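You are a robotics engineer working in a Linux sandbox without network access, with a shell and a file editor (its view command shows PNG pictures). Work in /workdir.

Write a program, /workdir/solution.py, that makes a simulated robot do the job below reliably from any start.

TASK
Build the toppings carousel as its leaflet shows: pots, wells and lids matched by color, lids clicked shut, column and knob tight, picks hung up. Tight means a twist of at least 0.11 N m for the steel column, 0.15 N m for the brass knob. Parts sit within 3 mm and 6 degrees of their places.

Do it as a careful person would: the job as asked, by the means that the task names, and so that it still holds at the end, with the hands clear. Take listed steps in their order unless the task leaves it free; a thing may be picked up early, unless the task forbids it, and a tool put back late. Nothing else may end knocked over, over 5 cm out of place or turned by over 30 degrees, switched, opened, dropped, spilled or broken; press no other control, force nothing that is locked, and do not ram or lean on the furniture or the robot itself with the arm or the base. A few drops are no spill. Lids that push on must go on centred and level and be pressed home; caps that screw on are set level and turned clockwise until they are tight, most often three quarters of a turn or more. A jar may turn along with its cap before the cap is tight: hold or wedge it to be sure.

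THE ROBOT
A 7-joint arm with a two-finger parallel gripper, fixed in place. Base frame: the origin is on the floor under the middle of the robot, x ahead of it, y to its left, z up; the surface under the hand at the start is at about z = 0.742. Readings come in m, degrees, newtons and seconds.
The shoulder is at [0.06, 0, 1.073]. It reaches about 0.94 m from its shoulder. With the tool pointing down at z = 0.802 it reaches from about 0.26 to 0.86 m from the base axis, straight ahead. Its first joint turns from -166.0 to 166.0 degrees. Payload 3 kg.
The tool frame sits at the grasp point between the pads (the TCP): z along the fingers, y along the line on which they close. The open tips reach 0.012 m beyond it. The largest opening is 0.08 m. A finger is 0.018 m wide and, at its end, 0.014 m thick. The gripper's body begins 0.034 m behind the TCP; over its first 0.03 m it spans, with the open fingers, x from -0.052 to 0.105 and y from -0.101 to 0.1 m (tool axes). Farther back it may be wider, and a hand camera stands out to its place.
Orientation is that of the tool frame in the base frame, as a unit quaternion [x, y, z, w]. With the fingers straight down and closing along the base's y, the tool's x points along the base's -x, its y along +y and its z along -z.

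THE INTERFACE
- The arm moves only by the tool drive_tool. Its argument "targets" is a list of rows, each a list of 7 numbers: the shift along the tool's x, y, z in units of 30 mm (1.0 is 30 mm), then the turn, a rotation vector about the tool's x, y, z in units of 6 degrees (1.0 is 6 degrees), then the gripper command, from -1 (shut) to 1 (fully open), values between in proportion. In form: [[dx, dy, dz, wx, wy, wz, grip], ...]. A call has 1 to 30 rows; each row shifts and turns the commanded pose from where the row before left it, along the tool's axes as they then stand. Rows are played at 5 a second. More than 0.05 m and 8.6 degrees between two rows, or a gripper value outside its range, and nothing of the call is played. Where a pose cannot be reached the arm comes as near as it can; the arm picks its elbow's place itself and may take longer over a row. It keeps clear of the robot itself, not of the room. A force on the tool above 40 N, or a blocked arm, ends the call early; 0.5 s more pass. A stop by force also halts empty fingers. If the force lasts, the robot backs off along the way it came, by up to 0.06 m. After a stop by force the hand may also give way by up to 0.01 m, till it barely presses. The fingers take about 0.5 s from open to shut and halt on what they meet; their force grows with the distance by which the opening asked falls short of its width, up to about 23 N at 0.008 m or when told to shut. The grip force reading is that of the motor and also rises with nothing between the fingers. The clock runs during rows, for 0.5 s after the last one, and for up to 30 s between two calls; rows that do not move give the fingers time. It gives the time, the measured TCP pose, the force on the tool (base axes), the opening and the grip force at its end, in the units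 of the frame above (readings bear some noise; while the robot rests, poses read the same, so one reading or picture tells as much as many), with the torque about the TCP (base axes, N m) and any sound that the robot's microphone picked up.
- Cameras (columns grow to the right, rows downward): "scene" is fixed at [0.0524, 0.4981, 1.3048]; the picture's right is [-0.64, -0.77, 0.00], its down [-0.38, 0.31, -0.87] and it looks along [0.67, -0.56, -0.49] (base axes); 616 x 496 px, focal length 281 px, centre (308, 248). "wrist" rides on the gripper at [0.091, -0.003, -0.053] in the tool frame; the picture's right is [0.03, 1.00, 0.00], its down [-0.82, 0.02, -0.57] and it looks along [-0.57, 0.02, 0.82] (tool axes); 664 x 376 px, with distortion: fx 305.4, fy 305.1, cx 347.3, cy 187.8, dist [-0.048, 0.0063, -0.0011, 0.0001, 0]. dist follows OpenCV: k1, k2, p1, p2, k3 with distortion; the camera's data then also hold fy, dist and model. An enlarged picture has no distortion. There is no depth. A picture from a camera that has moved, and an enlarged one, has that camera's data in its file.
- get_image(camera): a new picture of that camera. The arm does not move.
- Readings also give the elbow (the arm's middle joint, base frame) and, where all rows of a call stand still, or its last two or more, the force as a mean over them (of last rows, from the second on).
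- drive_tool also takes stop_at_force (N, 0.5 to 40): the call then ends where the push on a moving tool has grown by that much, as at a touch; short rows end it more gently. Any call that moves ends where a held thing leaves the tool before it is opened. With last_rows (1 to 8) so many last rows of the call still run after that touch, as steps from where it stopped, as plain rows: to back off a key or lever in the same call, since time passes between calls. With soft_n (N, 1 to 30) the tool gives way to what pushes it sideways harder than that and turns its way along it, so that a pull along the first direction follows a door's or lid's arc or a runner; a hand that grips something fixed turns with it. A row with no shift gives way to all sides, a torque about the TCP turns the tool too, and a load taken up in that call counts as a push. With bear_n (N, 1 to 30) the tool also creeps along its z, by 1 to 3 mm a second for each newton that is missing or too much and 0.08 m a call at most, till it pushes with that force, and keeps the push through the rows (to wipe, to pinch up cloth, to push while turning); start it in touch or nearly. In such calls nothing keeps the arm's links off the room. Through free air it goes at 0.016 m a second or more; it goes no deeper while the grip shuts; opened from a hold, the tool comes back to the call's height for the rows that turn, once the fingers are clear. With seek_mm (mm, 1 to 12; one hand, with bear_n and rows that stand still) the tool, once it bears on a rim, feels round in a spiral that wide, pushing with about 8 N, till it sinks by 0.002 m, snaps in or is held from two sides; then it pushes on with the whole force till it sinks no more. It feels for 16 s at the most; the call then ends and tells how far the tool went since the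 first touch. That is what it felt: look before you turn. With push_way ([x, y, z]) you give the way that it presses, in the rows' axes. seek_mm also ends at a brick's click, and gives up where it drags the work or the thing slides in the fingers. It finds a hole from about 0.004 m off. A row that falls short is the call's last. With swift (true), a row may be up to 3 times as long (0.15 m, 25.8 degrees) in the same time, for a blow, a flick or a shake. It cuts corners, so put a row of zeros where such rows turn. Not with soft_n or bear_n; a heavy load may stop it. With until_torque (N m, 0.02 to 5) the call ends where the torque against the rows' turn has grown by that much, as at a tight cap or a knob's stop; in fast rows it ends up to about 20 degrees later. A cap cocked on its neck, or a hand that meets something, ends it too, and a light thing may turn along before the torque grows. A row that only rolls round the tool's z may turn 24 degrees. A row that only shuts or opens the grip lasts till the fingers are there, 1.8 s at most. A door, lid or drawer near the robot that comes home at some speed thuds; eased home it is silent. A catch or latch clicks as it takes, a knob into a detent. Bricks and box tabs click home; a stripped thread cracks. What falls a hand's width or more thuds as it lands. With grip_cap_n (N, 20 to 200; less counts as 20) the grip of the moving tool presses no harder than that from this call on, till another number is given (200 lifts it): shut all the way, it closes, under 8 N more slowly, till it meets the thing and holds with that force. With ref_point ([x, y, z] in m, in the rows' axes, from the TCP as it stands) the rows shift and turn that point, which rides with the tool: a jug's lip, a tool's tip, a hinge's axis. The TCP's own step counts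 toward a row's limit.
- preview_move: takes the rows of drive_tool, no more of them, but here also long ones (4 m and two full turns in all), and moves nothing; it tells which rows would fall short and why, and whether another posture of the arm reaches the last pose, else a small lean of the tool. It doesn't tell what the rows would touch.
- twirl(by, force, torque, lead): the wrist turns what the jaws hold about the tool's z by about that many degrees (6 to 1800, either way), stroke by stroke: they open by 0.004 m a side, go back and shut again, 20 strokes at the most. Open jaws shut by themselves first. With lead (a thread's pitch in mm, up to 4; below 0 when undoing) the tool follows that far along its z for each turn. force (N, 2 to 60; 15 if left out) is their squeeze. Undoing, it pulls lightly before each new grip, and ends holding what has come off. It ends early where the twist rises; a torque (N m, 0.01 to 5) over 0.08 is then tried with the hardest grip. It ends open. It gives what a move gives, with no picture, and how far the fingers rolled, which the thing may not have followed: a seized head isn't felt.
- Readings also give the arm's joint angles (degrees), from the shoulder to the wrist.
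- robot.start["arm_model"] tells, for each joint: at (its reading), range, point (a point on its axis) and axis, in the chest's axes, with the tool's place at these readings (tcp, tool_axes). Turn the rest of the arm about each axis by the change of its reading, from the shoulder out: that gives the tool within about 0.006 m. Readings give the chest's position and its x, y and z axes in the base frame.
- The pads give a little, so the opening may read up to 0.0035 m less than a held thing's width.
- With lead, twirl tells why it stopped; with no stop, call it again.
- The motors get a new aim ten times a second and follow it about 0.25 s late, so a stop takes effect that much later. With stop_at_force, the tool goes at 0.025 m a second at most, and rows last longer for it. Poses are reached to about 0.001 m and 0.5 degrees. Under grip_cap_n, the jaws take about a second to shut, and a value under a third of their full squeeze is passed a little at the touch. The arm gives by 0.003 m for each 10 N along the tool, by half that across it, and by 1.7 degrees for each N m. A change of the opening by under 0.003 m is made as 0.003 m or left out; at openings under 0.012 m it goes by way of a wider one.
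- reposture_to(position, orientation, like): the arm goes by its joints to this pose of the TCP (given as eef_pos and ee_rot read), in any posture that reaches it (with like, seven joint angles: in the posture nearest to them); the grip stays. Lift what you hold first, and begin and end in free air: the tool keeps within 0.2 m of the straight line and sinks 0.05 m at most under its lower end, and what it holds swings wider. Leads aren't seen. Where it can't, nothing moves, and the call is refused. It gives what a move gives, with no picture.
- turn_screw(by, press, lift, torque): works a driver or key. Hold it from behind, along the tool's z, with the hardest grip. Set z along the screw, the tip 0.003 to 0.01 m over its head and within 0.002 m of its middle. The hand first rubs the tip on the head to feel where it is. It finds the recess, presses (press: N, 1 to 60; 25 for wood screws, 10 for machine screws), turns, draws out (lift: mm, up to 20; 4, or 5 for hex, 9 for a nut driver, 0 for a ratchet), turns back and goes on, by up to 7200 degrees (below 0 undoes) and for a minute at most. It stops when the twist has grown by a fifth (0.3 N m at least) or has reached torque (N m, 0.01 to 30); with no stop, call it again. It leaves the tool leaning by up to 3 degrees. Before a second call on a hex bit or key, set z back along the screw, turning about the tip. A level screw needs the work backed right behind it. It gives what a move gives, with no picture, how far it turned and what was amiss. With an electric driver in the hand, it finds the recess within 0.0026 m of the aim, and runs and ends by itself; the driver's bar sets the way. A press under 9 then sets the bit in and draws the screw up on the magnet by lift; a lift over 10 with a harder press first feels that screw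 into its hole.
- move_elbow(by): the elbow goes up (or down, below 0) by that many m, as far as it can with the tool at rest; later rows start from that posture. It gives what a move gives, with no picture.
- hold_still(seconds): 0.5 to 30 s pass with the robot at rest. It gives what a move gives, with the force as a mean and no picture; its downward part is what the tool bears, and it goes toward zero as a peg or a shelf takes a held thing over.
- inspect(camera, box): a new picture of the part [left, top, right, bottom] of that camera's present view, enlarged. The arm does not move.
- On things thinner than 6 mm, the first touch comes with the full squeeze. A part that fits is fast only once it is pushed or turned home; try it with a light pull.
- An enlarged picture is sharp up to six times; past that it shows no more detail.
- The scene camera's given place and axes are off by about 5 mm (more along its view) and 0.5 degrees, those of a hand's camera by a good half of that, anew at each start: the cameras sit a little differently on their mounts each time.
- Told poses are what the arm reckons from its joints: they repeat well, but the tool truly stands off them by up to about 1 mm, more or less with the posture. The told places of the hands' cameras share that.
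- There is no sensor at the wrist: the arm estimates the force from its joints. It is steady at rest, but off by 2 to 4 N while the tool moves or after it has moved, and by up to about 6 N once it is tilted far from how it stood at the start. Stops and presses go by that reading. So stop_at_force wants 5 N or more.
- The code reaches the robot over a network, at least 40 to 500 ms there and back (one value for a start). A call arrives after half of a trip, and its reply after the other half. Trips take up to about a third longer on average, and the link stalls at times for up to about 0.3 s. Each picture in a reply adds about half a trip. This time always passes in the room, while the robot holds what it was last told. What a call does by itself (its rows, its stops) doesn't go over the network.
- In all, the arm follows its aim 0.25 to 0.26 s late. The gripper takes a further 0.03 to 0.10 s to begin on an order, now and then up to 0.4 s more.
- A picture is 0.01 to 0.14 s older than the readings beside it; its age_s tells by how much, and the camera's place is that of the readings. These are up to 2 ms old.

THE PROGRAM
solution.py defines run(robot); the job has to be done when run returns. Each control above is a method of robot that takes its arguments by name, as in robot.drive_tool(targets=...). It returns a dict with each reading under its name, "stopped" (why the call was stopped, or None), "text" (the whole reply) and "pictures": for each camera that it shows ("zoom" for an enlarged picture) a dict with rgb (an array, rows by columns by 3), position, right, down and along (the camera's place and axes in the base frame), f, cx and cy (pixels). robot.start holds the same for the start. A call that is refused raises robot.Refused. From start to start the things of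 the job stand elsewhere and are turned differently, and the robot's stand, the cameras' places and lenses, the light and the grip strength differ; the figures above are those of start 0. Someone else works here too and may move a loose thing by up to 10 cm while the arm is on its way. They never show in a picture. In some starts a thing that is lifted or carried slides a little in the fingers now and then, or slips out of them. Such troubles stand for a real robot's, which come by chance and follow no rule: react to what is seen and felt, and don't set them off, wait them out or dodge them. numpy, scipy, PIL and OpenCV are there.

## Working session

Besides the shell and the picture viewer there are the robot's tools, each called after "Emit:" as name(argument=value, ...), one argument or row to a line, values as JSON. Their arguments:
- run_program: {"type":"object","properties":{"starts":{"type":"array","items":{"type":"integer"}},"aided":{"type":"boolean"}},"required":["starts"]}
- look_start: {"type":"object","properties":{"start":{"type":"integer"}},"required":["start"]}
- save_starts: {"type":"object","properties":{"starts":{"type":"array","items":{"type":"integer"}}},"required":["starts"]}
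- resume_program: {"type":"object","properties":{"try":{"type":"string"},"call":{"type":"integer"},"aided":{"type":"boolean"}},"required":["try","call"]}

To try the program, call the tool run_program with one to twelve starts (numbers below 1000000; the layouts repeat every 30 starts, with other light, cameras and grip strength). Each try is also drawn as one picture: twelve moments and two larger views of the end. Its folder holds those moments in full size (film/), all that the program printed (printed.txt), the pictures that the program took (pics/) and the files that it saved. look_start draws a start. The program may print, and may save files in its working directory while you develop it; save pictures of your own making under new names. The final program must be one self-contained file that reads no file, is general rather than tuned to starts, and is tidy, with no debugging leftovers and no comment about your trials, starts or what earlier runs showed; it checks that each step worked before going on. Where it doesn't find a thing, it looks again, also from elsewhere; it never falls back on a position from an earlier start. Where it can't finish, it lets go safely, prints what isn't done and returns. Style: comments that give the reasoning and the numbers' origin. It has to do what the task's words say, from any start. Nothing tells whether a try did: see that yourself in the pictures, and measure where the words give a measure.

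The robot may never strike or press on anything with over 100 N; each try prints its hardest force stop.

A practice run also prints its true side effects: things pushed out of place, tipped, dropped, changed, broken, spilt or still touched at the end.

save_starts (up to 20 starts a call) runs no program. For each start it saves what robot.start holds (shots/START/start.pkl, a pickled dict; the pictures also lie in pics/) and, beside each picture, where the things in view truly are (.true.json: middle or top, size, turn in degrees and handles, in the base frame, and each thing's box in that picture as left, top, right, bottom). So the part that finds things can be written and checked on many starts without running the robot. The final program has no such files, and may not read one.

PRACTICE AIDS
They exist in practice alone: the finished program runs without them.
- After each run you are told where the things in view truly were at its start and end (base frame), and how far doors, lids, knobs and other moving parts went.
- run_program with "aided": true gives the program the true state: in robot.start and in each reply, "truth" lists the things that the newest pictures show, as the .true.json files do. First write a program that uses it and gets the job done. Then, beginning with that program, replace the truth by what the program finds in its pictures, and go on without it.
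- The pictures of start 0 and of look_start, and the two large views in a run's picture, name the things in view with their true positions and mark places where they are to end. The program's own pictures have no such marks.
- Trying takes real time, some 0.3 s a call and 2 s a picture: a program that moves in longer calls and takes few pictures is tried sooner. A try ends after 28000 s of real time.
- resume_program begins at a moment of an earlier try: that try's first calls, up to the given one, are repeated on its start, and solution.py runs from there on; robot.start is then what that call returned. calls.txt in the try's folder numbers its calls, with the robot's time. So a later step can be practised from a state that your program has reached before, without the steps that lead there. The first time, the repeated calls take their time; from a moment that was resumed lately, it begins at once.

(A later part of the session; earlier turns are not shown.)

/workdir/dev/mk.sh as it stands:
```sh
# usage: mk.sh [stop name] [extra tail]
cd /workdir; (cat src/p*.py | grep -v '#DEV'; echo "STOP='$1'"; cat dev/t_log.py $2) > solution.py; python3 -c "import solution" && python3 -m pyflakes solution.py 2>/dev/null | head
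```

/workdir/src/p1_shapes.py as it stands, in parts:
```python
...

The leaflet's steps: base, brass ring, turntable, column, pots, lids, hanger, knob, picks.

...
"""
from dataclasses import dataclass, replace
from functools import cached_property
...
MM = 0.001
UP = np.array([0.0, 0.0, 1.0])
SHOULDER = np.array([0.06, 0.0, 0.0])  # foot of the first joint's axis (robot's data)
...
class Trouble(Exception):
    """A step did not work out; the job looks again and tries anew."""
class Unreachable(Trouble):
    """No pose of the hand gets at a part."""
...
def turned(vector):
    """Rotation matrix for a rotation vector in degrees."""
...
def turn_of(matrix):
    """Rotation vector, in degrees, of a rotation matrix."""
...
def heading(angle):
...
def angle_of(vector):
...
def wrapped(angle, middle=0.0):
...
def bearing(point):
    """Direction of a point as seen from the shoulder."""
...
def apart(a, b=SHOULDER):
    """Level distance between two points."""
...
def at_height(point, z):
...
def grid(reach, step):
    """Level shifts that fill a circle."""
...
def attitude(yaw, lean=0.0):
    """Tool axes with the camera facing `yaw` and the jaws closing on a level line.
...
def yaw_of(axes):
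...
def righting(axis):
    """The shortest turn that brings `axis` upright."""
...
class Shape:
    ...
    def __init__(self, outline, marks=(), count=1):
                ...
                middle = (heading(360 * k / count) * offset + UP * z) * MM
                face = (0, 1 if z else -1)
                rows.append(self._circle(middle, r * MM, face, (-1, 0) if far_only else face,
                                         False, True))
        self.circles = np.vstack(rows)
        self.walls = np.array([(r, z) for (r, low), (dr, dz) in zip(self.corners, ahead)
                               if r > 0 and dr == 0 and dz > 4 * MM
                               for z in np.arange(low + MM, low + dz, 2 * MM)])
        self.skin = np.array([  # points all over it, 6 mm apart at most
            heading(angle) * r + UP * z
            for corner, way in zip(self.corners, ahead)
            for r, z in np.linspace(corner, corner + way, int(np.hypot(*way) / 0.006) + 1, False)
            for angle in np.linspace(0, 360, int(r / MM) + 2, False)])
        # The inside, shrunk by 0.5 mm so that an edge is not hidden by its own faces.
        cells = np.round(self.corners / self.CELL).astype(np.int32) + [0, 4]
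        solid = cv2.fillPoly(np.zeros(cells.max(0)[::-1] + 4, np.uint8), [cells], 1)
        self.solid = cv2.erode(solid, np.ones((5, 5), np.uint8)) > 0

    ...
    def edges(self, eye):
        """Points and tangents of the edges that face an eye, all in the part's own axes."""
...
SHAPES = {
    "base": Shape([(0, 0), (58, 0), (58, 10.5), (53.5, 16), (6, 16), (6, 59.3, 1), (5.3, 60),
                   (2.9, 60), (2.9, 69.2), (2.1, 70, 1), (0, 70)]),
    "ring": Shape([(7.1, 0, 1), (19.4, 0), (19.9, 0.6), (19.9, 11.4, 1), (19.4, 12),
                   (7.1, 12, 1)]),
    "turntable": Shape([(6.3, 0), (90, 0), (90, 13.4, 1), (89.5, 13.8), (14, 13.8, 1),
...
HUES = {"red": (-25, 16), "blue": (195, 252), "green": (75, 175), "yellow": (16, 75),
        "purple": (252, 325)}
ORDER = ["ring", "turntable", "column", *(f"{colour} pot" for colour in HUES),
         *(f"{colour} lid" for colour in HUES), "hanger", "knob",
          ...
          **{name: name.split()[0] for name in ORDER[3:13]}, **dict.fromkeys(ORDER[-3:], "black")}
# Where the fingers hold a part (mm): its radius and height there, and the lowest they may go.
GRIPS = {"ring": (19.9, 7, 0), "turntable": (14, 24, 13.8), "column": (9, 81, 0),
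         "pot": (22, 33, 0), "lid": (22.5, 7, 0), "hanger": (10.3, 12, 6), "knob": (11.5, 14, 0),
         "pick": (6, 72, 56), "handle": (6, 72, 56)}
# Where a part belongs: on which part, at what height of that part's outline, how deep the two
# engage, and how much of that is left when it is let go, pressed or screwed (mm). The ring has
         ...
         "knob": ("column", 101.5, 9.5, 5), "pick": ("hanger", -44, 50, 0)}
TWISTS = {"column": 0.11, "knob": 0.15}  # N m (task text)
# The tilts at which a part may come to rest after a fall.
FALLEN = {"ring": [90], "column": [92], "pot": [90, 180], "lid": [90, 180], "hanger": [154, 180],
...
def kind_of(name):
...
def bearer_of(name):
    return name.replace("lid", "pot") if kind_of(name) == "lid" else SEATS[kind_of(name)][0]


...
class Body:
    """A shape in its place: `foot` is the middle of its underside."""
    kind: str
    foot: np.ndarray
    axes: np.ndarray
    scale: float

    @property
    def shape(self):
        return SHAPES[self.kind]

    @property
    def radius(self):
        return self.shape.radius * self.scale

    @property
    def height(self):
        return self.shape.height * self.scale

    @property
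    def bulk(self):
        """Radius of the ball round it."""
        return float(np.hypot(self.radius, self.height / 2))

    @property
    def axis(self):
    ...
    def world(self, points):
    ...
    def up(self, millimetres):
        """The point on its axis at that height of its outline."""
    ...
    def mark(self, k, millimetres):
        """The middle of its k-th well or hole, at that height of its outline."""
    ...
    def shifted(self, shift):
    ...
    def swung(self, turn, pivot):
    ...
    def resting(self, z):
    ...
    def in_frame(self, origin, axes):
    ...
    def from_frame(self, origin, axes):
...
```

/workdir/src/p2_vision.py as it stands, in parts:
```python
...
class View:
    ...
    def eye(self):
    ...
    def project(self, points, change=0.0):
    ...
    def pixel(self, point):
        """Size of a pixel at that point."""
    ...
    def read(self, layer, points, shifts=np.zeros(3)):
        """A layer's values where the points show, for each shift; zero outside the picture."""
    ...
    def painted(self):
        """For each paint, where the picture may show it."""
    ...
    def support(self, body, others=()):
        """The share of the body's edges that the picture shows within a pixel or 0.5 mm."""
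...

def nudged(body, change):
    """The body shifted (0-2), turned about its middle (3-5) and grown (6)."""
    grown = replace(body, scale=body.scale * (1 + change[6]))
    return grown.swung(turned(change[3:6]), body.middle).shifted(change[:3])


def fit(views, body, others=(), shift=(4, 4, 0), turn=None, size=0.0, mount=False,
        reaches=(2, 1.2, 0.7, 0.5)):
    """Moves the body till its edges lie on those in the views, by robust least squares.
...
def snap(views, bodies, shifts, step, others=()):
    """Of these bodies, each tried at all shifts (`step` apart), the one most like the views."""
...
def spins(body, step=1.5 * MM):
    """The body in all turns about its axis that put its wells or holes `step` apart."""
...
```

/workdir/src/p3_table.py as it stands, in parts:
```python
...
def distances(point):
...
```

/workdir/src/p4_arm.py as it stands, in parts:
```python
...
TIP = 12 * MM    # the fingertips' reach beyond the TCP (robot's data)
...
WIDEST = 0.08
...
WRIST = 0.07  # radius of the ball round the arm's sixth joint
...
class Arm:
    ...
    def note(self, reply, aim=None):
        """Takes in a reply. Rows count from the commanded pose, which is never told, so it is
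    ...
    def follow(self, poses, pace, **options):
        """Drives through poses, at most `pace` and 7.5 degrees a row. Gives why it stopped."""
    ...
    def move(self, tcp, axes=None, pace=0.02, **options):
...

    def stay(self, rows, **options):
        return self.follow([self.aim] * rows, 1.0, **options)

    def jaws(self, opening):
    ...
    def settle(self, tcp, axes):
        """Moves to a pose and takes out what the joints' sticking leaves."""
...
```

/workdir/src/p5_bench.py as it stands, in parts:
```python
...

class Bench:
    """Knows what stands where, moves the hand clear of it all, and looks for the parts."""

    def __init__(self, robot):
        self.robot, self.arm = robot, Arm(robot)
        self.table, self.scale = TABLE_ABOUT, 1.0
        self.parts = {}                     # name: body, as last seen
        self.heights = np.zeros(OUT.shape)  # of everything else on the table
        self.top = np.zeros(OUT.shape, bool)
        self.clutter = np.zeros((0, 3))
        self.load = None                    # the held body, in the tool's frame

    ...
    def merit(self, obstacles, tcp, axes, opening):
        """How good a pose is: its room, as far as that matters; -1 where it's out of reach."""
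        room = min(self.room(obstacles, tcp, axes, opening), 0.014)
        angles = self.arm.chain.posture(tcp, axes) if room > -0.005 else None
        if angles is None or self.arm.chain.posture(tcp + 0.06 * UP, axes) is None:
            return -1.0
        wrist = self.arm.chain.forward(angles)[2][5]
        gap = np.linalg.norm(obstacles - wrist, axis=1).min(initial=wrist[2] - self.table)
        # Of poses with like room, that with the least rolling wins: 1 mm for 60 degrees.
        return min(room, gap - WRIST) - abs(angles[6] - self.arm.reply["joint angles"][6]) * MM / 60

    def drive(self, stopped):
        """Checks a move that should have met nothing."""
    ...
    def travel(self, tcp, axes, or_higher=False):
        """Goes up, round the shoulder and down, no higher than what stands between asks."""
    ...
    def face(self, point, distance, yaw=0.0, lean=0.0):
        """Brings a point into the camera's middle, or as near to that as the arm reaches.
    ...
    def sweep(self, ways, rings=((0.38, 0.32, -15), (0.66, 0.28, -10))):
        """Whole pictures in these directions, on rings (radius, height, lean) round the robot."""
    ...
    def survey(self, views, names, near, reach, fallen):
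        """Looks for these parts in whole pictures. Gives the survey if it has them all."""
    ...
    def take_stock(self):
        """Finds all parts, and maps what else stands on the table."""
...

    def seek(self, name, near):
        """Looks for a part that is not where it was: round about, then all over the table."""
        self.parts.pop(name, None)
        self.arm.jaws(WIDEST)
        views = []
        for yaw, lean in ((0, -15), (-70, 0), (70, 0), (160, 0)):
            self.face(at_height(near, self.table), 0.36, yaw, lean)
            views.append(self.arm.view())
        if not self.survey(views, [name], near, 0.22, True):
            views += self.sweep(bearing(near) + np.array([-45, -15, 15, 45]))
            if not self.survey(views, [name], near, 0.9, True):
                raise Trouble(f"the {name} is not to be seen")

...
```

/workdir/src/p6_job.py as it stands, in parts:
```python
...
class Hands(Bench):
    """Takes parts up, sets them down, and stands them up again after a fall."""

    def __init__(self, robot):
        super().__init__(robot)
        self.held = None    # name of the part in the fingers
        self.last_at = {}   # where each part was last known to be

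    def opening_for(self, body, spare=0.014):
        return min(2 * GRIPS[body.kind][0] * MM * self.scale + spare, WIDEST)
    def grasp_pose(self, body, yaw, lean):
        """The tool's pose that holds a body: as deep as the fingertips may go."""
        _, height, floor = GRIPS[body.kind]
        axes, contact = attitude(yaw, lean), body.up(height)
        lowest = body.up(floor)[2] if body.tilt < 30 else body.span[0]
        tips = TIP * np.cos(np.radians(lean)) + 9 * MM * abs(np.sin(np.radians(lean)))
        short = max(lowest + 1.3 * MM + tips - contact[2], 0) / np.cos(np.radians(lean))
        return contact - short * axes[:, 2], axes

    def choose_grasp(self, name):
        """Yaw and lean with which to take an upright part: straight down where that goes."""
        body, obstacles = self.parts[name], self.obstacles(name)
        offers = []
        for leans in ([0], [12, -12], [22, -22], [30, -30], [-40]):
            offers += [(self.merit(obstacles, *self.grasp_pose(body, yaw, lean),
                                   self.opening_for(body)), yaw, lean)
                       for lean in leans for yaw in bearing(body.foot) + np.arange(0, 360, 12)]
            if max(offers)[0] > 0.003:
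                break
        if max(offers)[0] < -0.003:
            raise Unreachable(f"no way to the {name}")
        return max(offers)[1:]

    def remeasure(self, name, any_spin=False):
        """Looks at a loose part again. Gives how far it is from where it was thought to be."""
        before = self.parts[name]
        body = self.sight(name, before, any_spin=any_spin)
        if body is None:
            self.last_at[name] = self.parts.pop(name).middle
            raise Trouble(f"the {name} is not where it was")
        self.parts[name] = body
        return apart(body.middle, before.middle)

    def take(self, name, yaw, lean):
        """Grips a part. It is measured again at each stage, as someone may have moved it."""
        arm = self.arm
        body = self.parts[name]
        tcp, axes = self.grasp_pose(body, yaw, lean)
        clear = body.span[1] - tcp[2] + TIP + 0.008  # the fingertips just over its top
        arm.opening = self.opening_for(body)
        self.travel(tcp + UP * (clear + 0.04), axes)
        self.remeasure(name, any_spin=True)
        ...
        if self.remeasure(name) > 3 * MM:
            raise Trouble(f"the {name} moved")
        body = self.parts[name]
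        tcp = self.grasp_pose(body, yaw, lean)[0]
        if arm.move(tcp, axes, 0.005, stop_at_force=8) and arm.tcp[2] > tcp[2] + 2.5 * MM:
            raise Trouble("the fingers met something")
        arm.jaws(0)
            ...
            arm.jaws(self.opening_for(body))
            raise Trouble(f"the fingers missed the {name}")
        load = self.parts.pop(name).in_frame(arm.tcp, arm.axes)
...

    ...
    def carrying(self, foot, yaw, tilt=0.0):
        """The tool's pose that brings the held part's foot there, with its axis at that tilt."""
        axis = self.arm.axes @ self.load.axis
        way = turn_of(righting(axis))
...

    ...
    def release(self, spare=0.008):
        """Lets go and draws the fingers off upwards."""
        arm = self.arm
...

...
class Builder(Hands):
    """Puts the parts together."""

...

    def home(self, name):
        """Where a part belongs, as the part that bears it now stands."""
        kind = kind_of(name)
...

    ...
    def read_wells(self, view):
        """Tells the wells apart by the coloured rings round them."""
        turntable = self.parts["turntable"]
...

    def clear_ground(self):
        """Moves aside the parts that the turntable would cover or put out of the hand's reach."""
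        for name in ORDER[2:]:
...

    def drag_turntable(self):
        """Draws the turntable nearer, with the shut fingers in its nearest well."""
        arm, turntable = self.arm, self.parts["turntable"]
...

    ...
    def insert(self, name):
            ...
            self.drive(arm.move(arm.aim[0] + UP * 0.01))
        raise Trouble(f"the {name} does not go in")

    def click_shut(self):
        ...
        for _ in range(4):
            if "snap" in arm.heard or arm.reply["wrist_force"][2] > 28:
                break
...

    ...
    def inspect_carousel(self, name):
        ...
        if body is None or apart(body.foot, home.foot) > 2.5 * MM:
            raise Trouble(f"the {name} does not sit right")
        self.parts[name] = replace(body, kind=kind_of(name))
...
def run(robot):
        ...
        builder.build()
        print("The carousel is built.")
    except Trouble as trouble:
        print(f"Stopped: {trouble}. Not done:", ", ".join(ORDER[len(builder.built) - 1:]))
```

```bash
cd /workdir && cp -r src /tmp/src_v1 && git init -q 2>/dev/null; rm -rf .git; mkdir -p old && cp -r src old/v1 && rm src/p6_job.py && cat > src/p6_hands.py <<'EOF'


# ---------------------------------------------------------------- handling a part

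class Hands(Bench):
    """Takes parts up, sets them down, and stands them up again after a fall."""

    def __init__(self, robot):
        super().__init__(robot)
        self.held = None  # name of the part in the fingers

    def opening_for(self, body, spare=0.014):
        return min(2 * GRIPS[body.kind][0] * MM * self.scale + spare, WIDEST)

    @staticmethod
    def grasp_pose(body, yaw, lean):
        """The tool's pose that holds a body: as deep as the fingertips may go."""
        _, height, floor = GRIPS[body.kind]
        if body.kind == "column" and body.fallen:  # nearer its middle, or its weight swings it
            height = 60
        axes, contact = attitude(yaw, lean), body.up(height)
        lowest = body.span[0] if body.fallen else body.up(floor)[2]
        tips = TIP * np.cos(np.radians(lean)) + 9 * MM * abs(np.sin(np.radians(lean)))
        short = max(lowest + 1.3 * MM + tips - contact[2], 0) / np.cos(np.radians(lean))
        return contact - short * axes[:, 2], axes

    def choose_grasp(self, name):
        """Yaw and lean with which to take a part: straight down where that goes. Over a fallen
        part the hand leans toward the top end, which leaves it most swing to stand it up."""
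        body, obstacles = self.parts[name], self.obstacles(name)
        yaws = bearing(body.foot) + np.arange(0, 360, 12)
        choices = [(yaws, lean) for lean in (0, 12, -12, 22, -22, 30, -30, -40)]
        if body.fallen:
            yaws = yaws if body.tilt > 170 else np.array([angle_of(-body.axis)])
            choices = [(yaws, lean) for lean in np.arange(min(body.tilt / 2, 38), -30, -4)]
            choices += [(yaws + 180, lean) for lean in (0, -20, 20)]
        offers = []
        for yaws, lean in choices:
            offers += [(self.merit(obstacles, *self.grasp_pose(body, yaw, lean),
                                   self.opening_for(body)), yaw, lean) for yaw in yaws]
            if max(offers)[0] > AMPLE:
                break
        if max(offers)[0] < SCANT:
            raise Unreachable(f"no way to the {name}")
        return max(offers)[1:]

    def remeasure(self, name):
        """Looks at a part again. Gives how far it is from where it was thought to be."""
        before = self.parts[name]
        body = self.sight(name, before)
        if body is None:
            self.lose(name)
            raise Trouble(f"the {name} is not where it was")
        self.parts[name] = body
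        return apart(body.middle, before.middle)

    def grip(self, name, yaw, lean):
        """Shuts the fingers on a part. It is measured at each stage, as someone may move it."""
        arm, body = self.arm, self.parts[name]
        tcp, axes = self.grasp_pose(body, yaw, lean)
        clear = body.span[1] - tcp[2] + TIP + 0.008  # the fingertips just over its top
        arm.opening = self.opening_for(body)
        self.travel(tcp + UP * (clear + 0.04), axes)
        self.remeasure(name)
        if body.fallen and body.tilt < 170:
            yaw += angle_of(self.parts[name].axis) - angle_of(body.axis)
        tcp, axes = self.grasp_pose(self.parts[name], yaw, lean)
        self.drive(arm.settle(tcp + UP * clear, axes))
        if self.remeasure(name) > 3 * MM:
            raise Trouble(f"the {name} moved")
        tcp, axes = self.grasp_pose(self.parts[name], yaw, lean)
        if arm.feel(tcp, axes, 5 * MM) and arm.tcp[2] > tcp[2] + 2.5 * MM:
            raise Trouble("the fingers met something")
        arm.jaws(0)
        if not self.spans(body):
            arm.jaws(self.opening_for(body))
            raise Trouble(f"the fingers missed the {name}")

    def spans(self, body):
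        """Whether the opening is that of this part; the pads give by up to 3.5 mm."""
        return abs(self.arm.width + MM - self.opening_for(body, 0)) < 3.5 * MM

    def take(self, name):
        """Grips a part, notes how it sits in the fingers, and lifts it."""
        arm = self.arm
        self.grip(name, *self.choose_grasp(name))
        body = self.parts.pop(name)
        load = body.in_frame(arm.tcp, arm.axes)
        # The jaws have centred it and set it square to them.
        square = Rotation.align_vectors([load.axis * [1, 0, 1]], [load.axis])[0].as_matrix()
        load = load.swung(square, load.pivot).shifted(-load.pivot * [0, 1, 0])
        # It still rests where it was, so its height is known. That fixes its size as this
        # picture shows it, and by that size later pictures tell its distance.
        view = arm.view(body.middle, body.bulk + 0.006, from_hand=True)
        load = fit([view], load, shift=(1, 0.3, 0.1), size=0.01)
        self.held, self.load = name, replace(load, kind=kind_of(name))
        lift = 0.056 * self.scale if body.kind == "handle" else 0.012  # a pick leaves its block
        self.drive(arm.feel(arm.aim[0] + UP * lift, pace=5 * MM, force=12))

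    def check_load(self):
        """Measures the held part, which may have slid in the fingers. Tells whether it has."""
        arm, load = self.arm, self.load
        view = arm.view(arm.tcp + arm.axes @ load.middle, load.bulk + 0.008, from_hand=True)
        tipped = [load.swung(turned([0, angle, 0]), load.pivot) for angle in range(-30, 31, 3)]
        slides = grid(0.015, MM)[:, [0, 2, 1]]
        near, far = (fit([view], guess, shift=(1, 0.1, 2), turn=(0.2, 3, 0.2))
                     for guess in (load, snap([view], tipped, slides, MM)[0]))
        slid = far if view.support(far) > view.support(near) + 0.08 else near
        # Light and background alone move the edges by up to 1.2 mm.
        if view.offset(load, slid) > 1.3 * MM and view.support(slid) > view.support(load) + 0.1:
            self.load = slid
        return self.load is slid

    @property
    def slant(self):
        """The angle between the held part's axis and the tool's."""
        return 180 - self.load.tilt

    def carrying(self, foot, yaw, tilt=0.0):
        """The tool's pose that brings the held part's foot there, with its axis at that tilt."""
        way = turn_of(righting(self.arm.axes @ self.load.axis))
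        axes = turned(way * (1 - tilt / max(np.linalg.norm(way), 1e-6))) @ self.arm.axes
        axes = turned(UP * (yaw - yaw_of(axes))) @ axes
        sunk = (self.load.skin - self.load.foot) @ axes[2]  # a tilted part rests on its rim
        return foot - axes @ self.load.foot - UP * sunk.min(), axes

    def choose_yaw(self, pose_at, opening, yaws=range(0, 360, 6)):
        """(merit, yaw) of the best pose among pose_at(yaw)."""
        obstacles = self.obstacles()
        return max((self.merit(obstacles, *pose_at(yaw), opening), yaw) for yaw in yaws)

    def release(self):
        """Lets go and draws the fingers off upwards."""
        arm = self.arm
        body = replace(self.load.from_frame(arm.tcp, arm.axes), scale=self.scale)
        self.parts[self.held], self.held, self.load = body, None, None
        arm.jaws(self.opening_for(body, LOOSE))
        self.drive(arm.move(at_height(arm.aim[0], body.span[1] + TIP + 0.015), pace=0.01))

    def free_spots(self, radius):
        """Bare places in easy reach, out of the carousel's way; the near ones first."""
        taken = ~self.top | (self.heights > 0.012)
        taken |= distances(self.parts["base"].foot) < SHAPES["turntable"].radius + 0.03
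        for body in self.others():
            taken |= distances(body.middle) < (body.bulk if body.fallen else body.radius)
        room = ndimage.distance_transform_edt(~taken) * CELL - radius
        merit = 6 * np.minimum(room, 0.045) - distances(self.arm.tcp) - 9 * (abs(OUT - 0.57) > 0.16)
        for _ in range(3):
            spot = PLAN.reshape(-1, 3)[merit.argmax()]
            merit[distances(spot) < 0.08] = -np.inf
            yield spot + UP * self.table

    def choose_rest(self):
        """Spot, yaw and tilt at which to let the held part go: upright, or so nearly that it
        rights itself, if the hand can swing that far. Else on its side, with its top toward
        the robot, where the next grip can lean enough. A pick can only lie."""
        load = self.load
        tilts = (88, 70, 50) if load.kind == "pick" else (0, 6, 12, 90, 98, 106, 180)
        spots = list(self.free_spots(load.radius + 0.07 * (self.slant > 45)))
        for tilt in tilts:
            for spot in spots:
                yaws = range(0, 360, 12)
                if tilt > 45:
                    yaws = [yaw for yaw in yaws if heading(bearing(spot))
                            @ self.carrying(spot, yaw, tilt)[1] @ load.axis < 0.1]
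                merit, yaw = self.choose_yaw(lambda yaw: self.carrying(spot, yaw, tilt),
                                             self.opening_for(load, LOOSE), yaws)
                if merit > 0:
                    return spot, yaw, tilt
        raise Trouble(f"no room to put the {self.held} down")

    def put_down(self):
        arm, name = self.arm, self.held
        spot, yaw, tilt = self.choose_rest()
        self.travel(*self.carrying(spot + UP * 0.02, yaw, tilt))
        self.check_load()
        self.drive(arm.move(*self.carrying(spot + UP * 0.008, yaw, tilt)))
        arm.feel(*self.carrying(spot - UP * 0.002, yaw, tilt), force=6)
        self.release()
        body = self.parts[name]
        if not body.fallen:
            body = body.swung(righting(body.axis), body.foot)
        self.parts[name] = body.resting(self.table)
EOF
cat > src/p7_job.py <<'EOF'


# ---------------------------------------------------------------- the job

class Builder(Hands):
    """Puts the parts together."""

    def __init__(self, robot):
        super().__init__(robot)
        self.built = ["base"]
        self.slots = {}     # name: number of its well or hole
        self.seated = None  # the part that is in its place, but not yet fast or checked

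    # ---- the carousel as it stands

    def home(self, name):
        """Where a part belongs, as the part that bears it now stands."""
        bearer, height = self.parts[bearer_of(name)], SEATS[kind_of(name)].height
        foot = bearer.mark(self.slots[name], height) if name in self.slots else bearer.up(height)
        return Body(kind_of(name), foot, np.eye(3), self.scale)

    def track(self, name, reach=0.012):
        """Measures a built part, and lets the others follow it. Tells whether it was seen."""
        body = self.sight(name, self.parts[name], reach)
        if body:
            self.parts[name] = body
        if body and body.kind != "pot":
            self.parts["base"] = replace(self.parts["base"], foot=at_height(body.foot, self.table))
            for rider in self.built[1:]:
                self.parts[rider] = replace(self.parts[rider], foot=self.home(rider).foot)
        return body is not None

    def find_carousel(self, point, yaw=0.0):
        """Faces a point of the carousel and measures its place; it may have been pushed."""
        name = "turntable" if "turntable" in self.built else "base"
        offset = point - self.parts[name].foot
        for side in (None, 0, -90, 90):
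            if side is not None:
                self.face(self.parts[name].middle, 0.38, side)
                self.track(name, 0.12)
            self.face(self.parts[name].foot + offset, 0.26, yaw)
            if self.track(name):
                if side is not None and name == "turntable":
                    self.read_wells()
                    self.track(name)
                return
        raise Trouble("the carousel is not to be seen")

    def read_wells(self):
        """Tells the wells apart by the coloured rings round them."""
        view, turntable = self.last_view, self.parts["turntable"]
        ring = np.array([heading(angle) for angle in range(0, 360, 10)]) * 24.7 * MM * self.scale
        votes = np.array([[view.read(view.painted[colour], turntable.mark(k, 13.8) + ring).mean()
                           for k in range(5)] for colour in HUES])
        self.slots.update(zip(POTS, linear_sum_assignment(-votes)[1]))

    def sits_right(self, name):
        """Looks whether a part is in its place, from a second side if need be."""
        self.arm.opening = WIDEST
        yaw = wrapped(yaw_of(self.arm.axes) - bearing(self.arm.tcp))
        for side in (yaw, yaw - 90 * np.sign(yaw)):
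            self.find_carousel(self.home(name).middle, side)
            home = self.home(name)
            body = self.sight(name, replace(home, kind=home.kind.replace("pick", "handle")),
                              0.006, least=0.55)
            if body and apart(body.foot, home.foot) < 3 * MM:
                self.parts[name] = replace(body, kind=home.kind)
                return True
        return False

    # ---- fetching

    def clear_ground(self):
        """Moves aside the parts that the turntable would cover or put out of the hand's reach."""
        rim = SHAPES["turntable"].radius * self.scale
        for name in ORDER[2:-3]:
            body = self.parts.get(name)
            if body:
                need = max(body.radius + 0.015, 0.052 * (body.height < 0.04))  # the hand's plug
                if apart(body.foot, self.parts["base"].foot) < rim + need:
                    self.take(name)
                    self.put_down()

    def drag_turntable(self):
        """Draws the turntable nearer, with the shut fingers in its nearest well."""
        arm, turntable = self.arm, self.parts["turntable"]
        k = min(range(5), key=lambda k: apart(turntable.mark(k, 0)))
        way = bearing(turntable.foot)
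        axes = attitude(way, 22)
        arm.jaws(0)
        self.travel(turntable.mark(k, 6.3) + UP * 0.09, axes)
        self.remeasure("turntable")
        tcp = self.parts["turntable"].mark(k, 6.3) + UP * 0.016 - heading(way) * 0.005
        self.drive(arm.move(tcp + UP * 0.015, axes))
        arm.feel(tcp, axes, 3 * MM)
        arm.feel(arm.aim[0] - heading(way) * 0.05, axes, 5 * MM, force=15)
        self.drive(arm.move(arm.aim[0] + heading(way) * 0.004, axes))
        self.drive(arm.move(arm.aim[0] + UP * 0.06, axes))
        self.lose("turntable")

    def choose_way_in(self, name):
        """(merit, yaw, height at which to let go) for bringing the held part to its place.
        A pick takes whichever free hole leaves most room, and may be let go early."""
        seat, opening = SEATS[kind_of(name)], self.opening_for(self.load, LOOSE)
        choices = [(self.slots.get(name), seat.short)]
        if name in PICKS:
            free = set(range(3)) - {self.slots[pick] for pick in PICKS if pick in self.built}
            choices = [(hole, short) for short in (0, 10, 20) for hole in free]
        offers = []
        for slot, short in choices:
            if name in PICKS:
                self.slots[name] = slot
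            foot = self.home(name).up(short)
            offers.append((*self.choose_yaw(lambda yaw: self.carrying(foot, yaw), opening),
                           short, slot))
            if max(offers)[0] > AMPLE:
                break
        merit, yaw, short, slot = max(offers)
        if name in PICKS:
            self.slots[name] = slot
        return merit, yaw, short

    def fetch(self, name):
        """Takes a part, and takes it anew till it is held so that it can go into its place."""
        for _ in range(5):
            if not self.held:
                if name not in self.parts:
                    self.seek(name)
                try:
                    self.take(name)
                except Unreachable:
                    if name != "turntable":
                        raise
                    self.drag_turntable()
                    continue
            # A thread is started by rolling the wrist, so it has to lie on the tool's axis.
            if name in PICKS or self.slant < (4 if name in TWISTS else 45):
                if self.choose_way_in(name)[0] > SCANT:
                    return
            self.put_down()
        raise Trouble(f"no room to bring the {name} to its place")

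    # ---- fitting

    def missing(self, name):
        """How far the held part still is over its place, in mm of the outlines."""
        foot = self.arm.tcp + self.arm.axes @ self.load.foot
        return self.home(name).local(foot)[2] / MM

    def line_up(self, name):
        """Brings the held part just over the mouth of its place. Its bearer is measured from
        this very posture of the arm, so that the arm's own error drops out."""
        _, yaw, short = self.choose_way_in(name)
        mouth = SEATS[kind_of(name)].mouth
        self.travel(*self.carrying(self.home(name).up(mouth + 45), yaw))
        # The turntable fills the camera's view; its base was measured just before.
        if name != "turntable" and not self.track(bearer_of(name)):
            raise Trouble(f"the {bearer_of(name)} is not where it was")
        self.check_load()
        for gap in (15, 5, 5):
            self.drive(self.arm.settle(*self.carrying(self.home(name).up(mouth + gap), yaw)))
            if not self.check_load() and gap < 10:
                break
        return yaw, short

    def thread_catches(self, foot, yaw):
        """Gives the held part a quarter turn on its stud, and tries it with a light pull."""
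        arm = self.arm
        foot = at_height(foot, (arm.tcp + arm.axes @ self.load.foot)[2] - 0.7 * MM)
        self.drive(arm.follow([self.carrying(foot, yaw - turn) for turn in range(0, 92, 7)], 0.01))
        before = arm.tcp
        self.drive(arm.move(before + UP * 3 * MM, pace=MM))  # 10 N at most, as the arm gives
        caught = arm.tcp[2] - before[2] < 1.3 * MM
        arm.feel(before - UP * 2 * MM)
        return caught

    def insert(self, name):
        """Lowers the held part into its place by touch. Where it meets a rim it taps round in
        growing circles; rubbing round would swing it in the fingers."""
        arm, seat = self.arm, SEATS[kind_of(name)]
        yaw, short = self.line_up(name)
        hovers = short >= 10  # it is let go before it lands
        centre, taps, lowest = np.zeros(3), list(TAPS), seat.mouth
        while taps:
            aside = centre + turned(UP * yaw) @ taps.pop(0)
            home = self.home(name).shifted(aside)
            if aside.any():
                rise = max(self.missing(name), seat.mouth * (name in TWISTS)) + 2
                self.drive(arm.move(arm.aim[0] + UP * (rise - self.missing(name)) * MM))
                self.drive(arm.settle(*self.carrying(home.up(rise), yaw)))
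            touched = arm.feel(*self.carrying(home.up(short if hovers else short - 5), yaw))
            self.drive(None)
            if abs(self.missing(name) - short) > 2:
                self.check_load()
            left = self.missing(name)
            if not touched and not hovers:
                raise Trouble(f"the {name} met no seat")
            if name in TWISTS:
                if left < short + 3 and self.thread_catches(home.foot, yaw):
                    return
            elif left < short + 2.5 or (left < seat.slides and len(taps) < len(TAPS) - 2):
                return
            if left < lowest - 3:
                centre, taps, lowest = aside, list(TAPS[1:]), left
        raise Trouble(f"the {name} does not go in")

    def click_shut(self, name):
        """Presses the lid's middle with the shut fingers, by steps of 5 N, till it clicks.
        The stiffest lid takes about 25 N (task text)."""
        arm = self.arm
        top = self.home(name).up(13) + UP * TIP
        yaw = self.choose_yaw(lambda yaw: (top + UP * 0.01, attitude(yaw)), 0)[1]
        arm.jaws(0)
        self.travel(top + UP * 0.01, attitude(yaw))
        arm.feel(top - UP * 0.005)
        # A lid that stands high is cocked, and pressing would not mend that.
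        for _ in range(12 * (arm.tcp[2] < top[2] + 4 * MM)):
            if "snap" in arm.heard or arm.reply["wrist_force"][2] > 32:
                break
            arm.move(arm.aim[0] - UP * 1.5 * MM, pace=MM)
        self.drive(arm.move(top + UP * 0.02))
        if "snap" not in arm.heard:
            self.seated = None
            raise Trouble(f"the {name} did not click")

    def borne_twist(self, body):
        """Turns on with the full grip. Gives the twist that the part bore: the drop of the
        reading as the jaws open, which the friction of the arm's joints has no part in."""
        arm = self.arm
        arm.jaws(0)
        self.drive(arm.move(arm.aim[0], arm.aim[1] @ turned(UP * 7)))
        loaded = arm.twist()
        arm.jaws(self.opening_for(body, LOOSE))
        return loaded - arm.twist()

    def screw_tight(self, name):
        """Screws a started part down till it bears clearly more than the twist asked."""
        arm, body, obstacles = self.arm, self.parts[name], self.obstacles(name)

        def merit(yaw):  # the strokes of twirl roll the wrist by some 130 degrees
            return min(self.merit(obstacles, *self.grasp_pose(body, yaw - turn, 0),
                                  self.opening_for(body)) for turn in range(0, 131, 26))

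        self.grip(name, max(bearing(body.foot) + np.arange(15, 190, 15), key=merit), 0)
        axes = arm.aim[1]
        for _ in range(6):
            before = arm.tcp
            stopped = arm.note(self.robot.twirl(by=1080, force=20, torque=TWISTS[name] + 0.07,
                                                lead=PITCH))
            arm.opening = self.opening_for(body, LOOSE)
            self.parts[name] = self.parts[name].shifted(UP * (arm.tcp - before)[2])
            if "hold nothing" in str(stopped):
                raise Trouble(f"the fingers lost the {name}")
            if self.parts[name].foot[2] < self.home(name).foot[2] + (3 if stopped else 0) * MM:
                self.drive(arm.move(arm.aim[0], axes))
                if any(self.borne_twist(body) > 1.2 * TWISTS[name] for _ in range(6)):
                    return
        raise Trouble(f"the {name} does not get tight")

    def mount(self, name):
        """One step of the leaflet. After a mishap it goes on from where things stand."""
        if self.seated != name:
            if name == "turntable":
                self.clear_ground()
            self.fetch(name)
            self.arm.heard = ""
            self.insert(name)
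            self.seated = name
            self.release()
        if kind_of(name) == "lid" and "snap" not in self.arm.heard:
            self.click_shut(name)
        if name in TWISTS:
            self.screw_tight(name)
        if not self.sits_right(name):
            self.lose(name)
            raise Trouble(f"the {name} does not sit right")
        if name == "turntable":
            self.read_wells()
        self.built.append(name)

    # ---- mishaps

    def recover(self, name):
        """Frees the hand, and finds out how the carousel stands."""
        arm = self.arm
        arm.stay(3)
        if self.load and arm.width < 3 * MM:
            self.last_at[self.held], self.held, self.load = arm.tcp, None, None
        stuck = arm.feel(arm.aim[0] + UP * 0.06, pace=5 * MM, force=10)
        if self.load and stuck:  # pulling harder would lift the carousel
            self.release()
        elif self.load and self.held not in PICKS:
            self.check_load()
            self.put_down()
        base = self.parts["base"]
        self.find_carousel(base.middle)
        if not self.held and name not in self.parts:
            near = apart(self.last_at[name], base.foot) < 0.1
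            near &= name not in PICKS or name in self.slots
            self.seated = name if near and self.sits_right(name) else None  # it may have fallen in

    def build(self):
        self.take_stock()
        for name in ORDER:
            for attempt in range(TRIES):
                try:
                    if attempt:
                        self.recover(name)
                    self.mount(name)
                    break
                except (Trouble, self.robot.Refused) as trouble:
                    print(f"Mishap: {trouble}.")
            else:
                raise Trouble(f"the {name} failed {TRIES} times")

    def stand_clear(self):
        """Ends with empty fingers, high over the table."""
        arm = self.arm
        arm.feel(arm.aim[0] + UP * 0.06, pace=5 * MM, force=10)
        if self.load:
            self.put_down()
        arm.jaws(WIDEST)
        self.travel(SHOULDER + heading(bearing(arm.tcp)) * 0.4 + UP * (self.table + 0.33),
                    attitude(bearing(arm.tcp)), or_higher=True)


def run(robot):
    builder = Builder(robot)
    for stage in (builder.build, builder.stand_clear):
        try:
            stage()
        except (Trouble, robot.Refused) as trouble:
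            print(f"Stopped: {trouble}.")
    left = [name for name in ORDER if name not in builder.built]
    print(f"Not done: {', '.join(left)}." if left else "The carousel is built.")
EOF
python3 - <<'EOF'
import re
def sub(f,a,b,n=1):
    s=open(f).read(); assert s.count(a)>=1,(f,a); open(f,'w').write(s.replace(a,b,n))
f='/workdir/src/p1_shapes.py'
sub(f,'from dataclasses import','from collections import namedtuple\nfrom dataclasses import')
sub(f,'''        self.skin = np.array([  # points all over it, 6 mm apart at most
            heading(angle) * r + UP * z
            for corner, way in zip(self.corners, ahead)
            for r, z in np.linspace(corner, corner + way, int(np.hypot(*way) / 0.006) + 1, False)
            for angle in np.linspace(0, 360, int(r / MM) + 2, False)])''','''        self.skin = np.array([  # points all over it, 6 mm apart at most
            heading(angle) * r + UP * z
            for corner, way in zip(self.corners, ahead)
            for r, z in np.linspace(corner, corner + way, int(np.hypot(*way) / 0.006) + 1, False)
            for angle in np.linspace(0, 360, int(r / MM) + 8, False)])''')
s=open(f).read()
a=s.index('ORDER = ['); b=s.index('# Where the fingers hold')
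s=s[:a]+'''POTS, LIDS = ([f"{colour} {kind}" for colour in HUES] for kind in ("pot", "lid"))
PICKS = ["first pick", "second pick", "third pick"]
ORDER = ["ring", "turntable", "column", *POTS, *LIDS, "hanger", "knob", *PICKS]
PAINTS = {"base": "grey", "column": "grey",
          **dict.fromkeys(("turntable", "ring", "hanger", "knob"), "yellow"),  # wood and brass
          **{name: name.split()[0] for name in POTS + LIDS}, **dict.fromkeys(PICKS, "black")}
'''+s[b:]
a=s.index('# Where a part belongs'); b=s.index('TWISTS =')
s=s[:a]+'''# Where a part belongs: on which part, and at what height of that part's outline. Counted up from
# there (mm): where the two begin to engage, where it is let go, and from where it would slide
# home by itself. The ring has to slide the last bit, as the spindle meets the palm first.
Seat = namedtuple("Seat", "bearer height mouth short slides")
SEATS = {"ring": Seat("base", 16, 54, 11, 36), "turntable": Seat("base", 28, 42, 0, 15),
         "column": Seat("base", 60, 10, 5, 0), "pot": Seat("turntable", 6.3, 7.5, 0, 0),
         "lid": Seat("pot", 42.4, 7.6, 1, 0), "hanger": Seat("column", 85.5, 25.5, 0, 15),
         "knob": Seat("hanger", 16, 9.5, 7, 0), "pick": Seat("hanger", -44, 50, 0, 28)}
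'''+s[b:]
s=s.replace('''# The tilts at which''','''PITCH = 1.0  # mm a turn, as usual for studs 6 mm thick
# Where a part is tried if it meets a rim: so close together that no mouth fits between.
TAPS = [np.zeros(3), *(heading(angle) * 0.9 * MM for angle in (180, 0, 120, 300, 60, 240)),
        *(heading(angle) * 1.9 * MM for angle in range(0, 360, 45))]
TRIES = 7  # for each step of the leaflet
# The tilts at which''')
s=s.replace('"column": (9, 81, 0)','"column": (9, 79, 0)')
s=s.replace('''return name.replace("lid", "pot") if kind_of(name) == "lid" else SEATS[kind_of(name)][0]''','''return name.replace("lid", "pot") if name in LIDS else SEATS[kind_of(name)].bearer''')
s=s.replace('''    @property
    def span(self):''','''    @property
    def fallen(self):
        return self.tilt > 20

    @property
    def pivot(self):
        """Of a held part, in the tool's frame: the point of its axis between the pads."""
        return self.foot - self.axis * (self.foot @ self.axis)

    @property
    def span(self):''')
open(f,'w').write(s)

f='/workdir/src/p2_vision.py'
sub(f,'''

def nudged(''','''
    def offset(self, body, moved):
        """How far the edges of the moved body show beside the body's; the top tenth is left out."""
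        local, uv, normals = self.edges(body)
        across = ((self.project(moved.world(local)) - uv) * normals).sum(1)
        return np.percentile([0, *abs(across)], 90) * self.pixel(body.middle)


def nudged(''')

f='/workdir/src/p4_arm.py'
sub(f,'''    def stay(self''','''    def feel(self, tcp, axes=None, pace=1.5 * MM, force=8):
        """Moves till it meets something, and tells whether it has. The force is only an
        estimate and may stop the tool in free air, so a stop counts once it comes twice."""
        for attempt in range(5):
            before = self.tcp
            stopped = self.move(tcp, axes, pace, stop_at_force=force)
            if "force" not in str(stopped) or attempt and np.linalg.norm(self.tcp - before) < MM:
                break
        return stopped

    def twist(self):
        """The torque about the upright, as a mean of four readings."""
        return np.mean([self.robot.hold_still(seconds=0.5)["torque"][2] for _ in range(4)])

    def stay(self''')

f='/workdir/src/p5_bench.py'
sub(f,'''class Bench:''','''AMPLE = 2 * MM   # room round the hand that needs no bettering
SCANT = -3 * MM  # the least that may do, as the hand's boxes are rounded outwards
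LOOSE = 8 * MM   # how much wider than a part the jaws open to let it go


class Bench:''')
sub(f,'''        self.heights = np.zeros(OUT.shape)  # of''','''        self.last_at = {}                   # name: place, for parts that have gone missing
        self.last_view = None
        self.heights = np.zeros(OUT.shape)  # of''')
sub(f,'''        # Of poses with like room, that with the least rolling wins: 1 mm for 60 degrees.
        return min(room, gap - WRIST) - abs(angles[6] - self.arm.reply["joint angles"][6]) * MM / 60''','''        room = min(room, gap - WRIST)
        # Of poses with like room, that with the least rolling wins.
        return room - abs(room * (angles[6] - self.arm.reply["joint angles"][6])) / 800''')
s=open(f).read()
a=s.index('    def seek(self')
s=s[:a]+'''    def lose(self, name):
        self.last_at[name] = self.parts.pop(name).middle

    def seek(self, name):
        """Looks for a part that has gone missing: round about, then all over the table."""
        near, views = self.last_at[name], []
        self.arm.jaws(WIDEST)
        for yaw, lean in ((0, -15), (-70, 0), (70, 0), (160, 0)):
            self.face(at_height(near, self.table), 0.36, yaw, lean)
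            views.append(self.arm.view())
        if not self.survey(views, [name], near, 0.22, True):
            views += self.sweep(bearing(near) + np.array([-45, -15, 15, 45]))
            if not self.survey(views, [name], near, 0.9, True):
                raise Trouble(f"the {name} is not to be seen")

    def sight(self, name, body, reach=0.012, least=0.4):
        """Measures a part that should be within `reach` of `body`. None unless the picture
        shows that share of its edges."""
        arm, others = self.arm, self.others(name)
        if self.load:
            others.append(self.load.from_frame(arm.tcp, arm.axes))
        view = self.last_view = arm.view(body.middle, body.bulk + reach - 0.005)
        step = max(1.2 * MM, reach / 40)
        body = snap([view], spins(body, 1.3 * step), grid(reach, step), step, others)[0]
        body = fit([view], body, others, reaches=(3, 2, 1.2, 0.7, 0.5))
        return body if view.support(body, others) > least else None
'''
open(f,'w').write(s)
EOF
cat > dev/t_log.py <<'EOF'


# ======== DEV logging
import pickle, traceback
np.set_printoptions(precision=1, suppress=True, linewidth=200)
_K={'base':'carousel base','ring':'brass ring','turntable':'bamboo turntable','hanger':'pick hanger','pick':'fruit pick','column':'steel column','knob':'brass knob'}
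class D: truth=[]; n=0; t=0; out=[]; views=[]; stop=globals().get('STOP'); b=None
def L(*a): D.out.append('%4d '%D.t+' '.join(str(x) for x in a))
def _near(name,body):
    n=_K.get(kind_of(name)) or name.replace(' pot',' topping pot').replace(' lid',' pot lid')
    c=[t for t in D.truth if t['name']==n]
    return min(c,key=lambda t:np.linalg.norm(t['centre']-body.middle)) if c else None
def _tru(name,body):
    t=_near(name,body)
    if not t: return ''
    return 'err%s tilt %s/%.1f yaw %s'%(turned(-UP*yaw_of(D.b.arm.axes))@(body.middle-t['centre'])*1000,t.get('tilt'),body.tilt,t.get('yaw'))
def _shot(tag,v,b,others=(),extra=None):
    im=(255*(v.rgb/255.)**.75).astype(np.uint8)
    for p in v.edges(b,others)[1]:
        if abs(p).max()<1e4: cv2.circle(im,(int(p[0]*16),int(p[1]*16)),16,(0,255,0),-1,cv2.LINE_AA,4)
    D.n+=1; D.views.append(dict(n=D.n,tag=tag,over=cv2.imencode('.jpg',im[::-1,::-1,::-1])[1],raw=cv2.imencode('.jpg',v.rgb,[1,97])[1],told=v.told,axes=v.told_axes,f=v.f,c=v.centre,hand=v.hand,mount=v.camera.mount,white=v.camera.white,body=(b.kind,b.foot,b.axes,b.scale),others=[(o.kind,o.foot,o.axes,o.scale) for o in others],extra=extra)); return '#%d'%D.n
class _R:
    def __init__(s,r): s.r=r; s.start=r.start; s.Refused=r.Refused; s.k=0
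    def __getattr__(s,n):
        def f(**k):
            r=getattr(s.r,n)(**k); s.k+=1; D.t=r.get('time_s',D.t)
            if r.get('truth') and n in('inspect','get_image'): D.truth=r['truth']
            st=str(r.get('stopped') or '')
            if n not in('inspect','get_image','hold_still') and (n!='drive_tool' or st or r.get('heard') or abs(np.array(r['wrist_force'])).max()>9):
                L('   c%d'%s.k,n if n!='drive_tool' else '',k.get('stop_at_force',''),np.array(r['eef_pos'])*1000,'w%.1f'%(r['width']*1000),'F',np.array(r['wrist_force']),'touch' if 'as was asked' in st else st[:70],r.get('heard') or '',r.get('fingers rolled') or '')
            return r
        return f
def _wrap(cls,n,after):
    f=getattr(cls,n)
    def g(s,*a,**k):
        r=f(s,*a,**k); after(s,r,*a,**k); return r
    setattr(cls,n,g)
_wrap(Arm,'view',lambda s,r,*a,**k:setattr(D,'view',r))
_wrap(Builder,'__init__',lambda s,r,*a:setattr(D,'b',s))
def _s(s,r,name,body,*a,**k):
    o=s.others(name)+([s.load.from_frame(s.arm.tcp,s.arm.axes)] if s.load else []); b=r or body
    L('  sight',name,_shot(name,D.view,b,o),'NONE' if r is None else '','sup %.2f'%D.view.support(b,o),'moved',(b.foot-body.foot)[:2]*1000,'d%.0f'%(1000*np.linalg.norm(D.view.eye-b.middle)),_tru(name,b))
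_wrap(Bench,'sight',_s)
def _c(s,r,*a):
    L('  take' if a else '  load',s.held,_shot('load',D.view,s.load),'SLID %.1f'%(np.linalg.norm(s.load.skin-D.load.skin,axis=1).max()*1000) if r else '','sup %.2f'%D.view.support(s.load),s.load.foot*1000,'ax %.1f'%np.degrees(np.arctan2(s.load.axis[0],-s.load.axis[2])),_tru(s.held,s.load.from_frame(s.arm.tcp,s.arm.axes)) if not a else 'sc %.3f'%(s.load.scale/s.scale)); D.load=s.load
_wrap(Hands,'check_load',_c); _wrap(Hands,'take',_c)
def _f(s,r,tcp,axes=None,*a,**k):
    b=D.b
    if b.held and axes is not None and not k and b.held==ORDER[len(b.built)-1]: L('  missing %.1f'%b.missing(b.held),'off',(turned(-UP*yaw_of(s.axes))@(s.tcp+s.axes@b.load.foot-b.home(b.held).foot))[:2]*1000)
_wrap(Arm,'feel',_f)
_wrap(Builder,'thread_catches',lambda s,r,*a:L('NOTE','caught' if r else 'free'))
_wrap(Builder,'borne_twist',lambda s,r,*a:L('NOTE','T%.2f'%r))
_wrap(Builder,'drag_turntable',lambda s,r,*a:L('NOTE','drag'))
_wrap(Builder,'choose_way_in',lambda s,r,*a:L('  way %.1f'%(r[0]*1000),r[1:]))
_wrap(Hands,'choose_rest',lambda s,r,*a:L('NOTE','put-%s%d'%(s.held.split()[-1],r[2])))
_wrap(Hands,'choose_grasp',lambda s,r,n:r[1] and L('NOTE','L%d'%r[1]))
_wrap(Bench,'calibrate',lambda s,r:L('cal',s.arm.camera.mount*[1e3,1e3,1e3,1,1,1],'table %.4f scale %.3f'%(s.table,s.scale),_tru('base',s.parts['base'])))
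def _sv(s,r,views,names,near,*a):
    if len(names)<4:
        for n in names:
            t=_near(n,s.parts.get(n,s.parts['base']))
            L('SURVEY',n,*([s.parts[n].middle*1000,'tilt %.0f'%s.parts[n].tilt] if n in s.parts else ['not found']),'true',t and (t['centre'],t.get('tilt')),*[_shot('sv',v,s.parts.get(n,s.parts['base']),s.others(n),(n,near,s.table)) for v in views[:4]])
_wrap(Bench,'survey',_sv)
class _Stop(Exception): pass
def _state(s):
    pickle.dump(dict(parts={n:(o.kind,o.foot,o.axes,o.scale) for n,o in s.parts.items()},mount=s.arm.camera.mount,white=s.arm.camera.white,start=s.robot.start if s.robot.k<99 else None,**{k:getattr(s,k) for k in('table','scale','heights','top','clutter','built','slots','last_at')}),open('state%d.pkl'%len(s.built),'wb'))
_wrap(Bench,'take_stock',lambda s,r:(L('STOCK call',s.robot.k),_state(s)))
def _m(s,r,name):
    if D.truth and len(s.built)%2:
        s.robot.get_image(camera='scene')
        for n,b in s.parts.items():
            t=_near(n,b)
            if t and np.linalg.norm(t['centre']-b.middle)>.006 and n not in PICKS: L('NOTE STALE',n,np.round((t['centre']-b.middle)*1000))
    L('DONE',name,'call',s.robot.k,'j',np.array(s.arm.reply['joint angles']).astype(int))
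    if name in('column','purple pot','purple lid','knob'): _state(s)
    if name==D.stop: raise _Stop
_wrap(Builder,'mount',_m)
_print=print
def print(*a): L('>>>',*a)
_run=run
def run(robot):
    try: _run(_R(robot))
    except _Stop: pass
    except Exception: print(traceback.format_exc()[-700:])
    _print(D.out[-1][-200:])
    open('log.txt','w').write('\n'.join(D.out)+'\n'); pickle.dump(D.views,open('views.pkl','wb'))
EOF
cat > dev/sum.py <<'EOF'
import sys,glob,re
for d in sorted(x for a in sys.argv[1:] for x in glob.glob(f'/workdir/runs/*{a}*/log.txt')):
    out=[];cur=[]
    for l in open(d):
        w=l.split()
        if len(w)<2: continue
        if w[1]=='missing': cur.append('%.0f'%float(w[2]))
        elif 'SLID' in l: cur.append('S'+w[w.index('SLID')+1])
        elif ' twirl ' in l: cur.append('tw')
        elif w[1]=='>>>': cur.append('<%s %s>'%(w[0],' '.join(w[2:]).replace('Mishap: ','').replace('the ','').replace('is not where it was.','gone')[:44]))
        elif w[1]=='NOTE': cur.append(' '.join(w[2:]))
        elif 'NONE' in l: cur.append('none'+re.search(r'#\d+',l)[0])
        m=re.search(r' (thud|crack)',l)
        if m and w[1][0]=='c': cur.append(m[1])
        if w[1]=='DONE':
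            if len(cur)>1: out.append(''.join(x[:3] for x in w[2:w.index('call')])+':'+','.join(cur))
            cur=[]
    print(d.split('/')[-2],' | '.join(out+[','.join(cur)]))
EOF
bash dev/mk.sh; wc -l solution.py
```

```text
1705 solution.py
```

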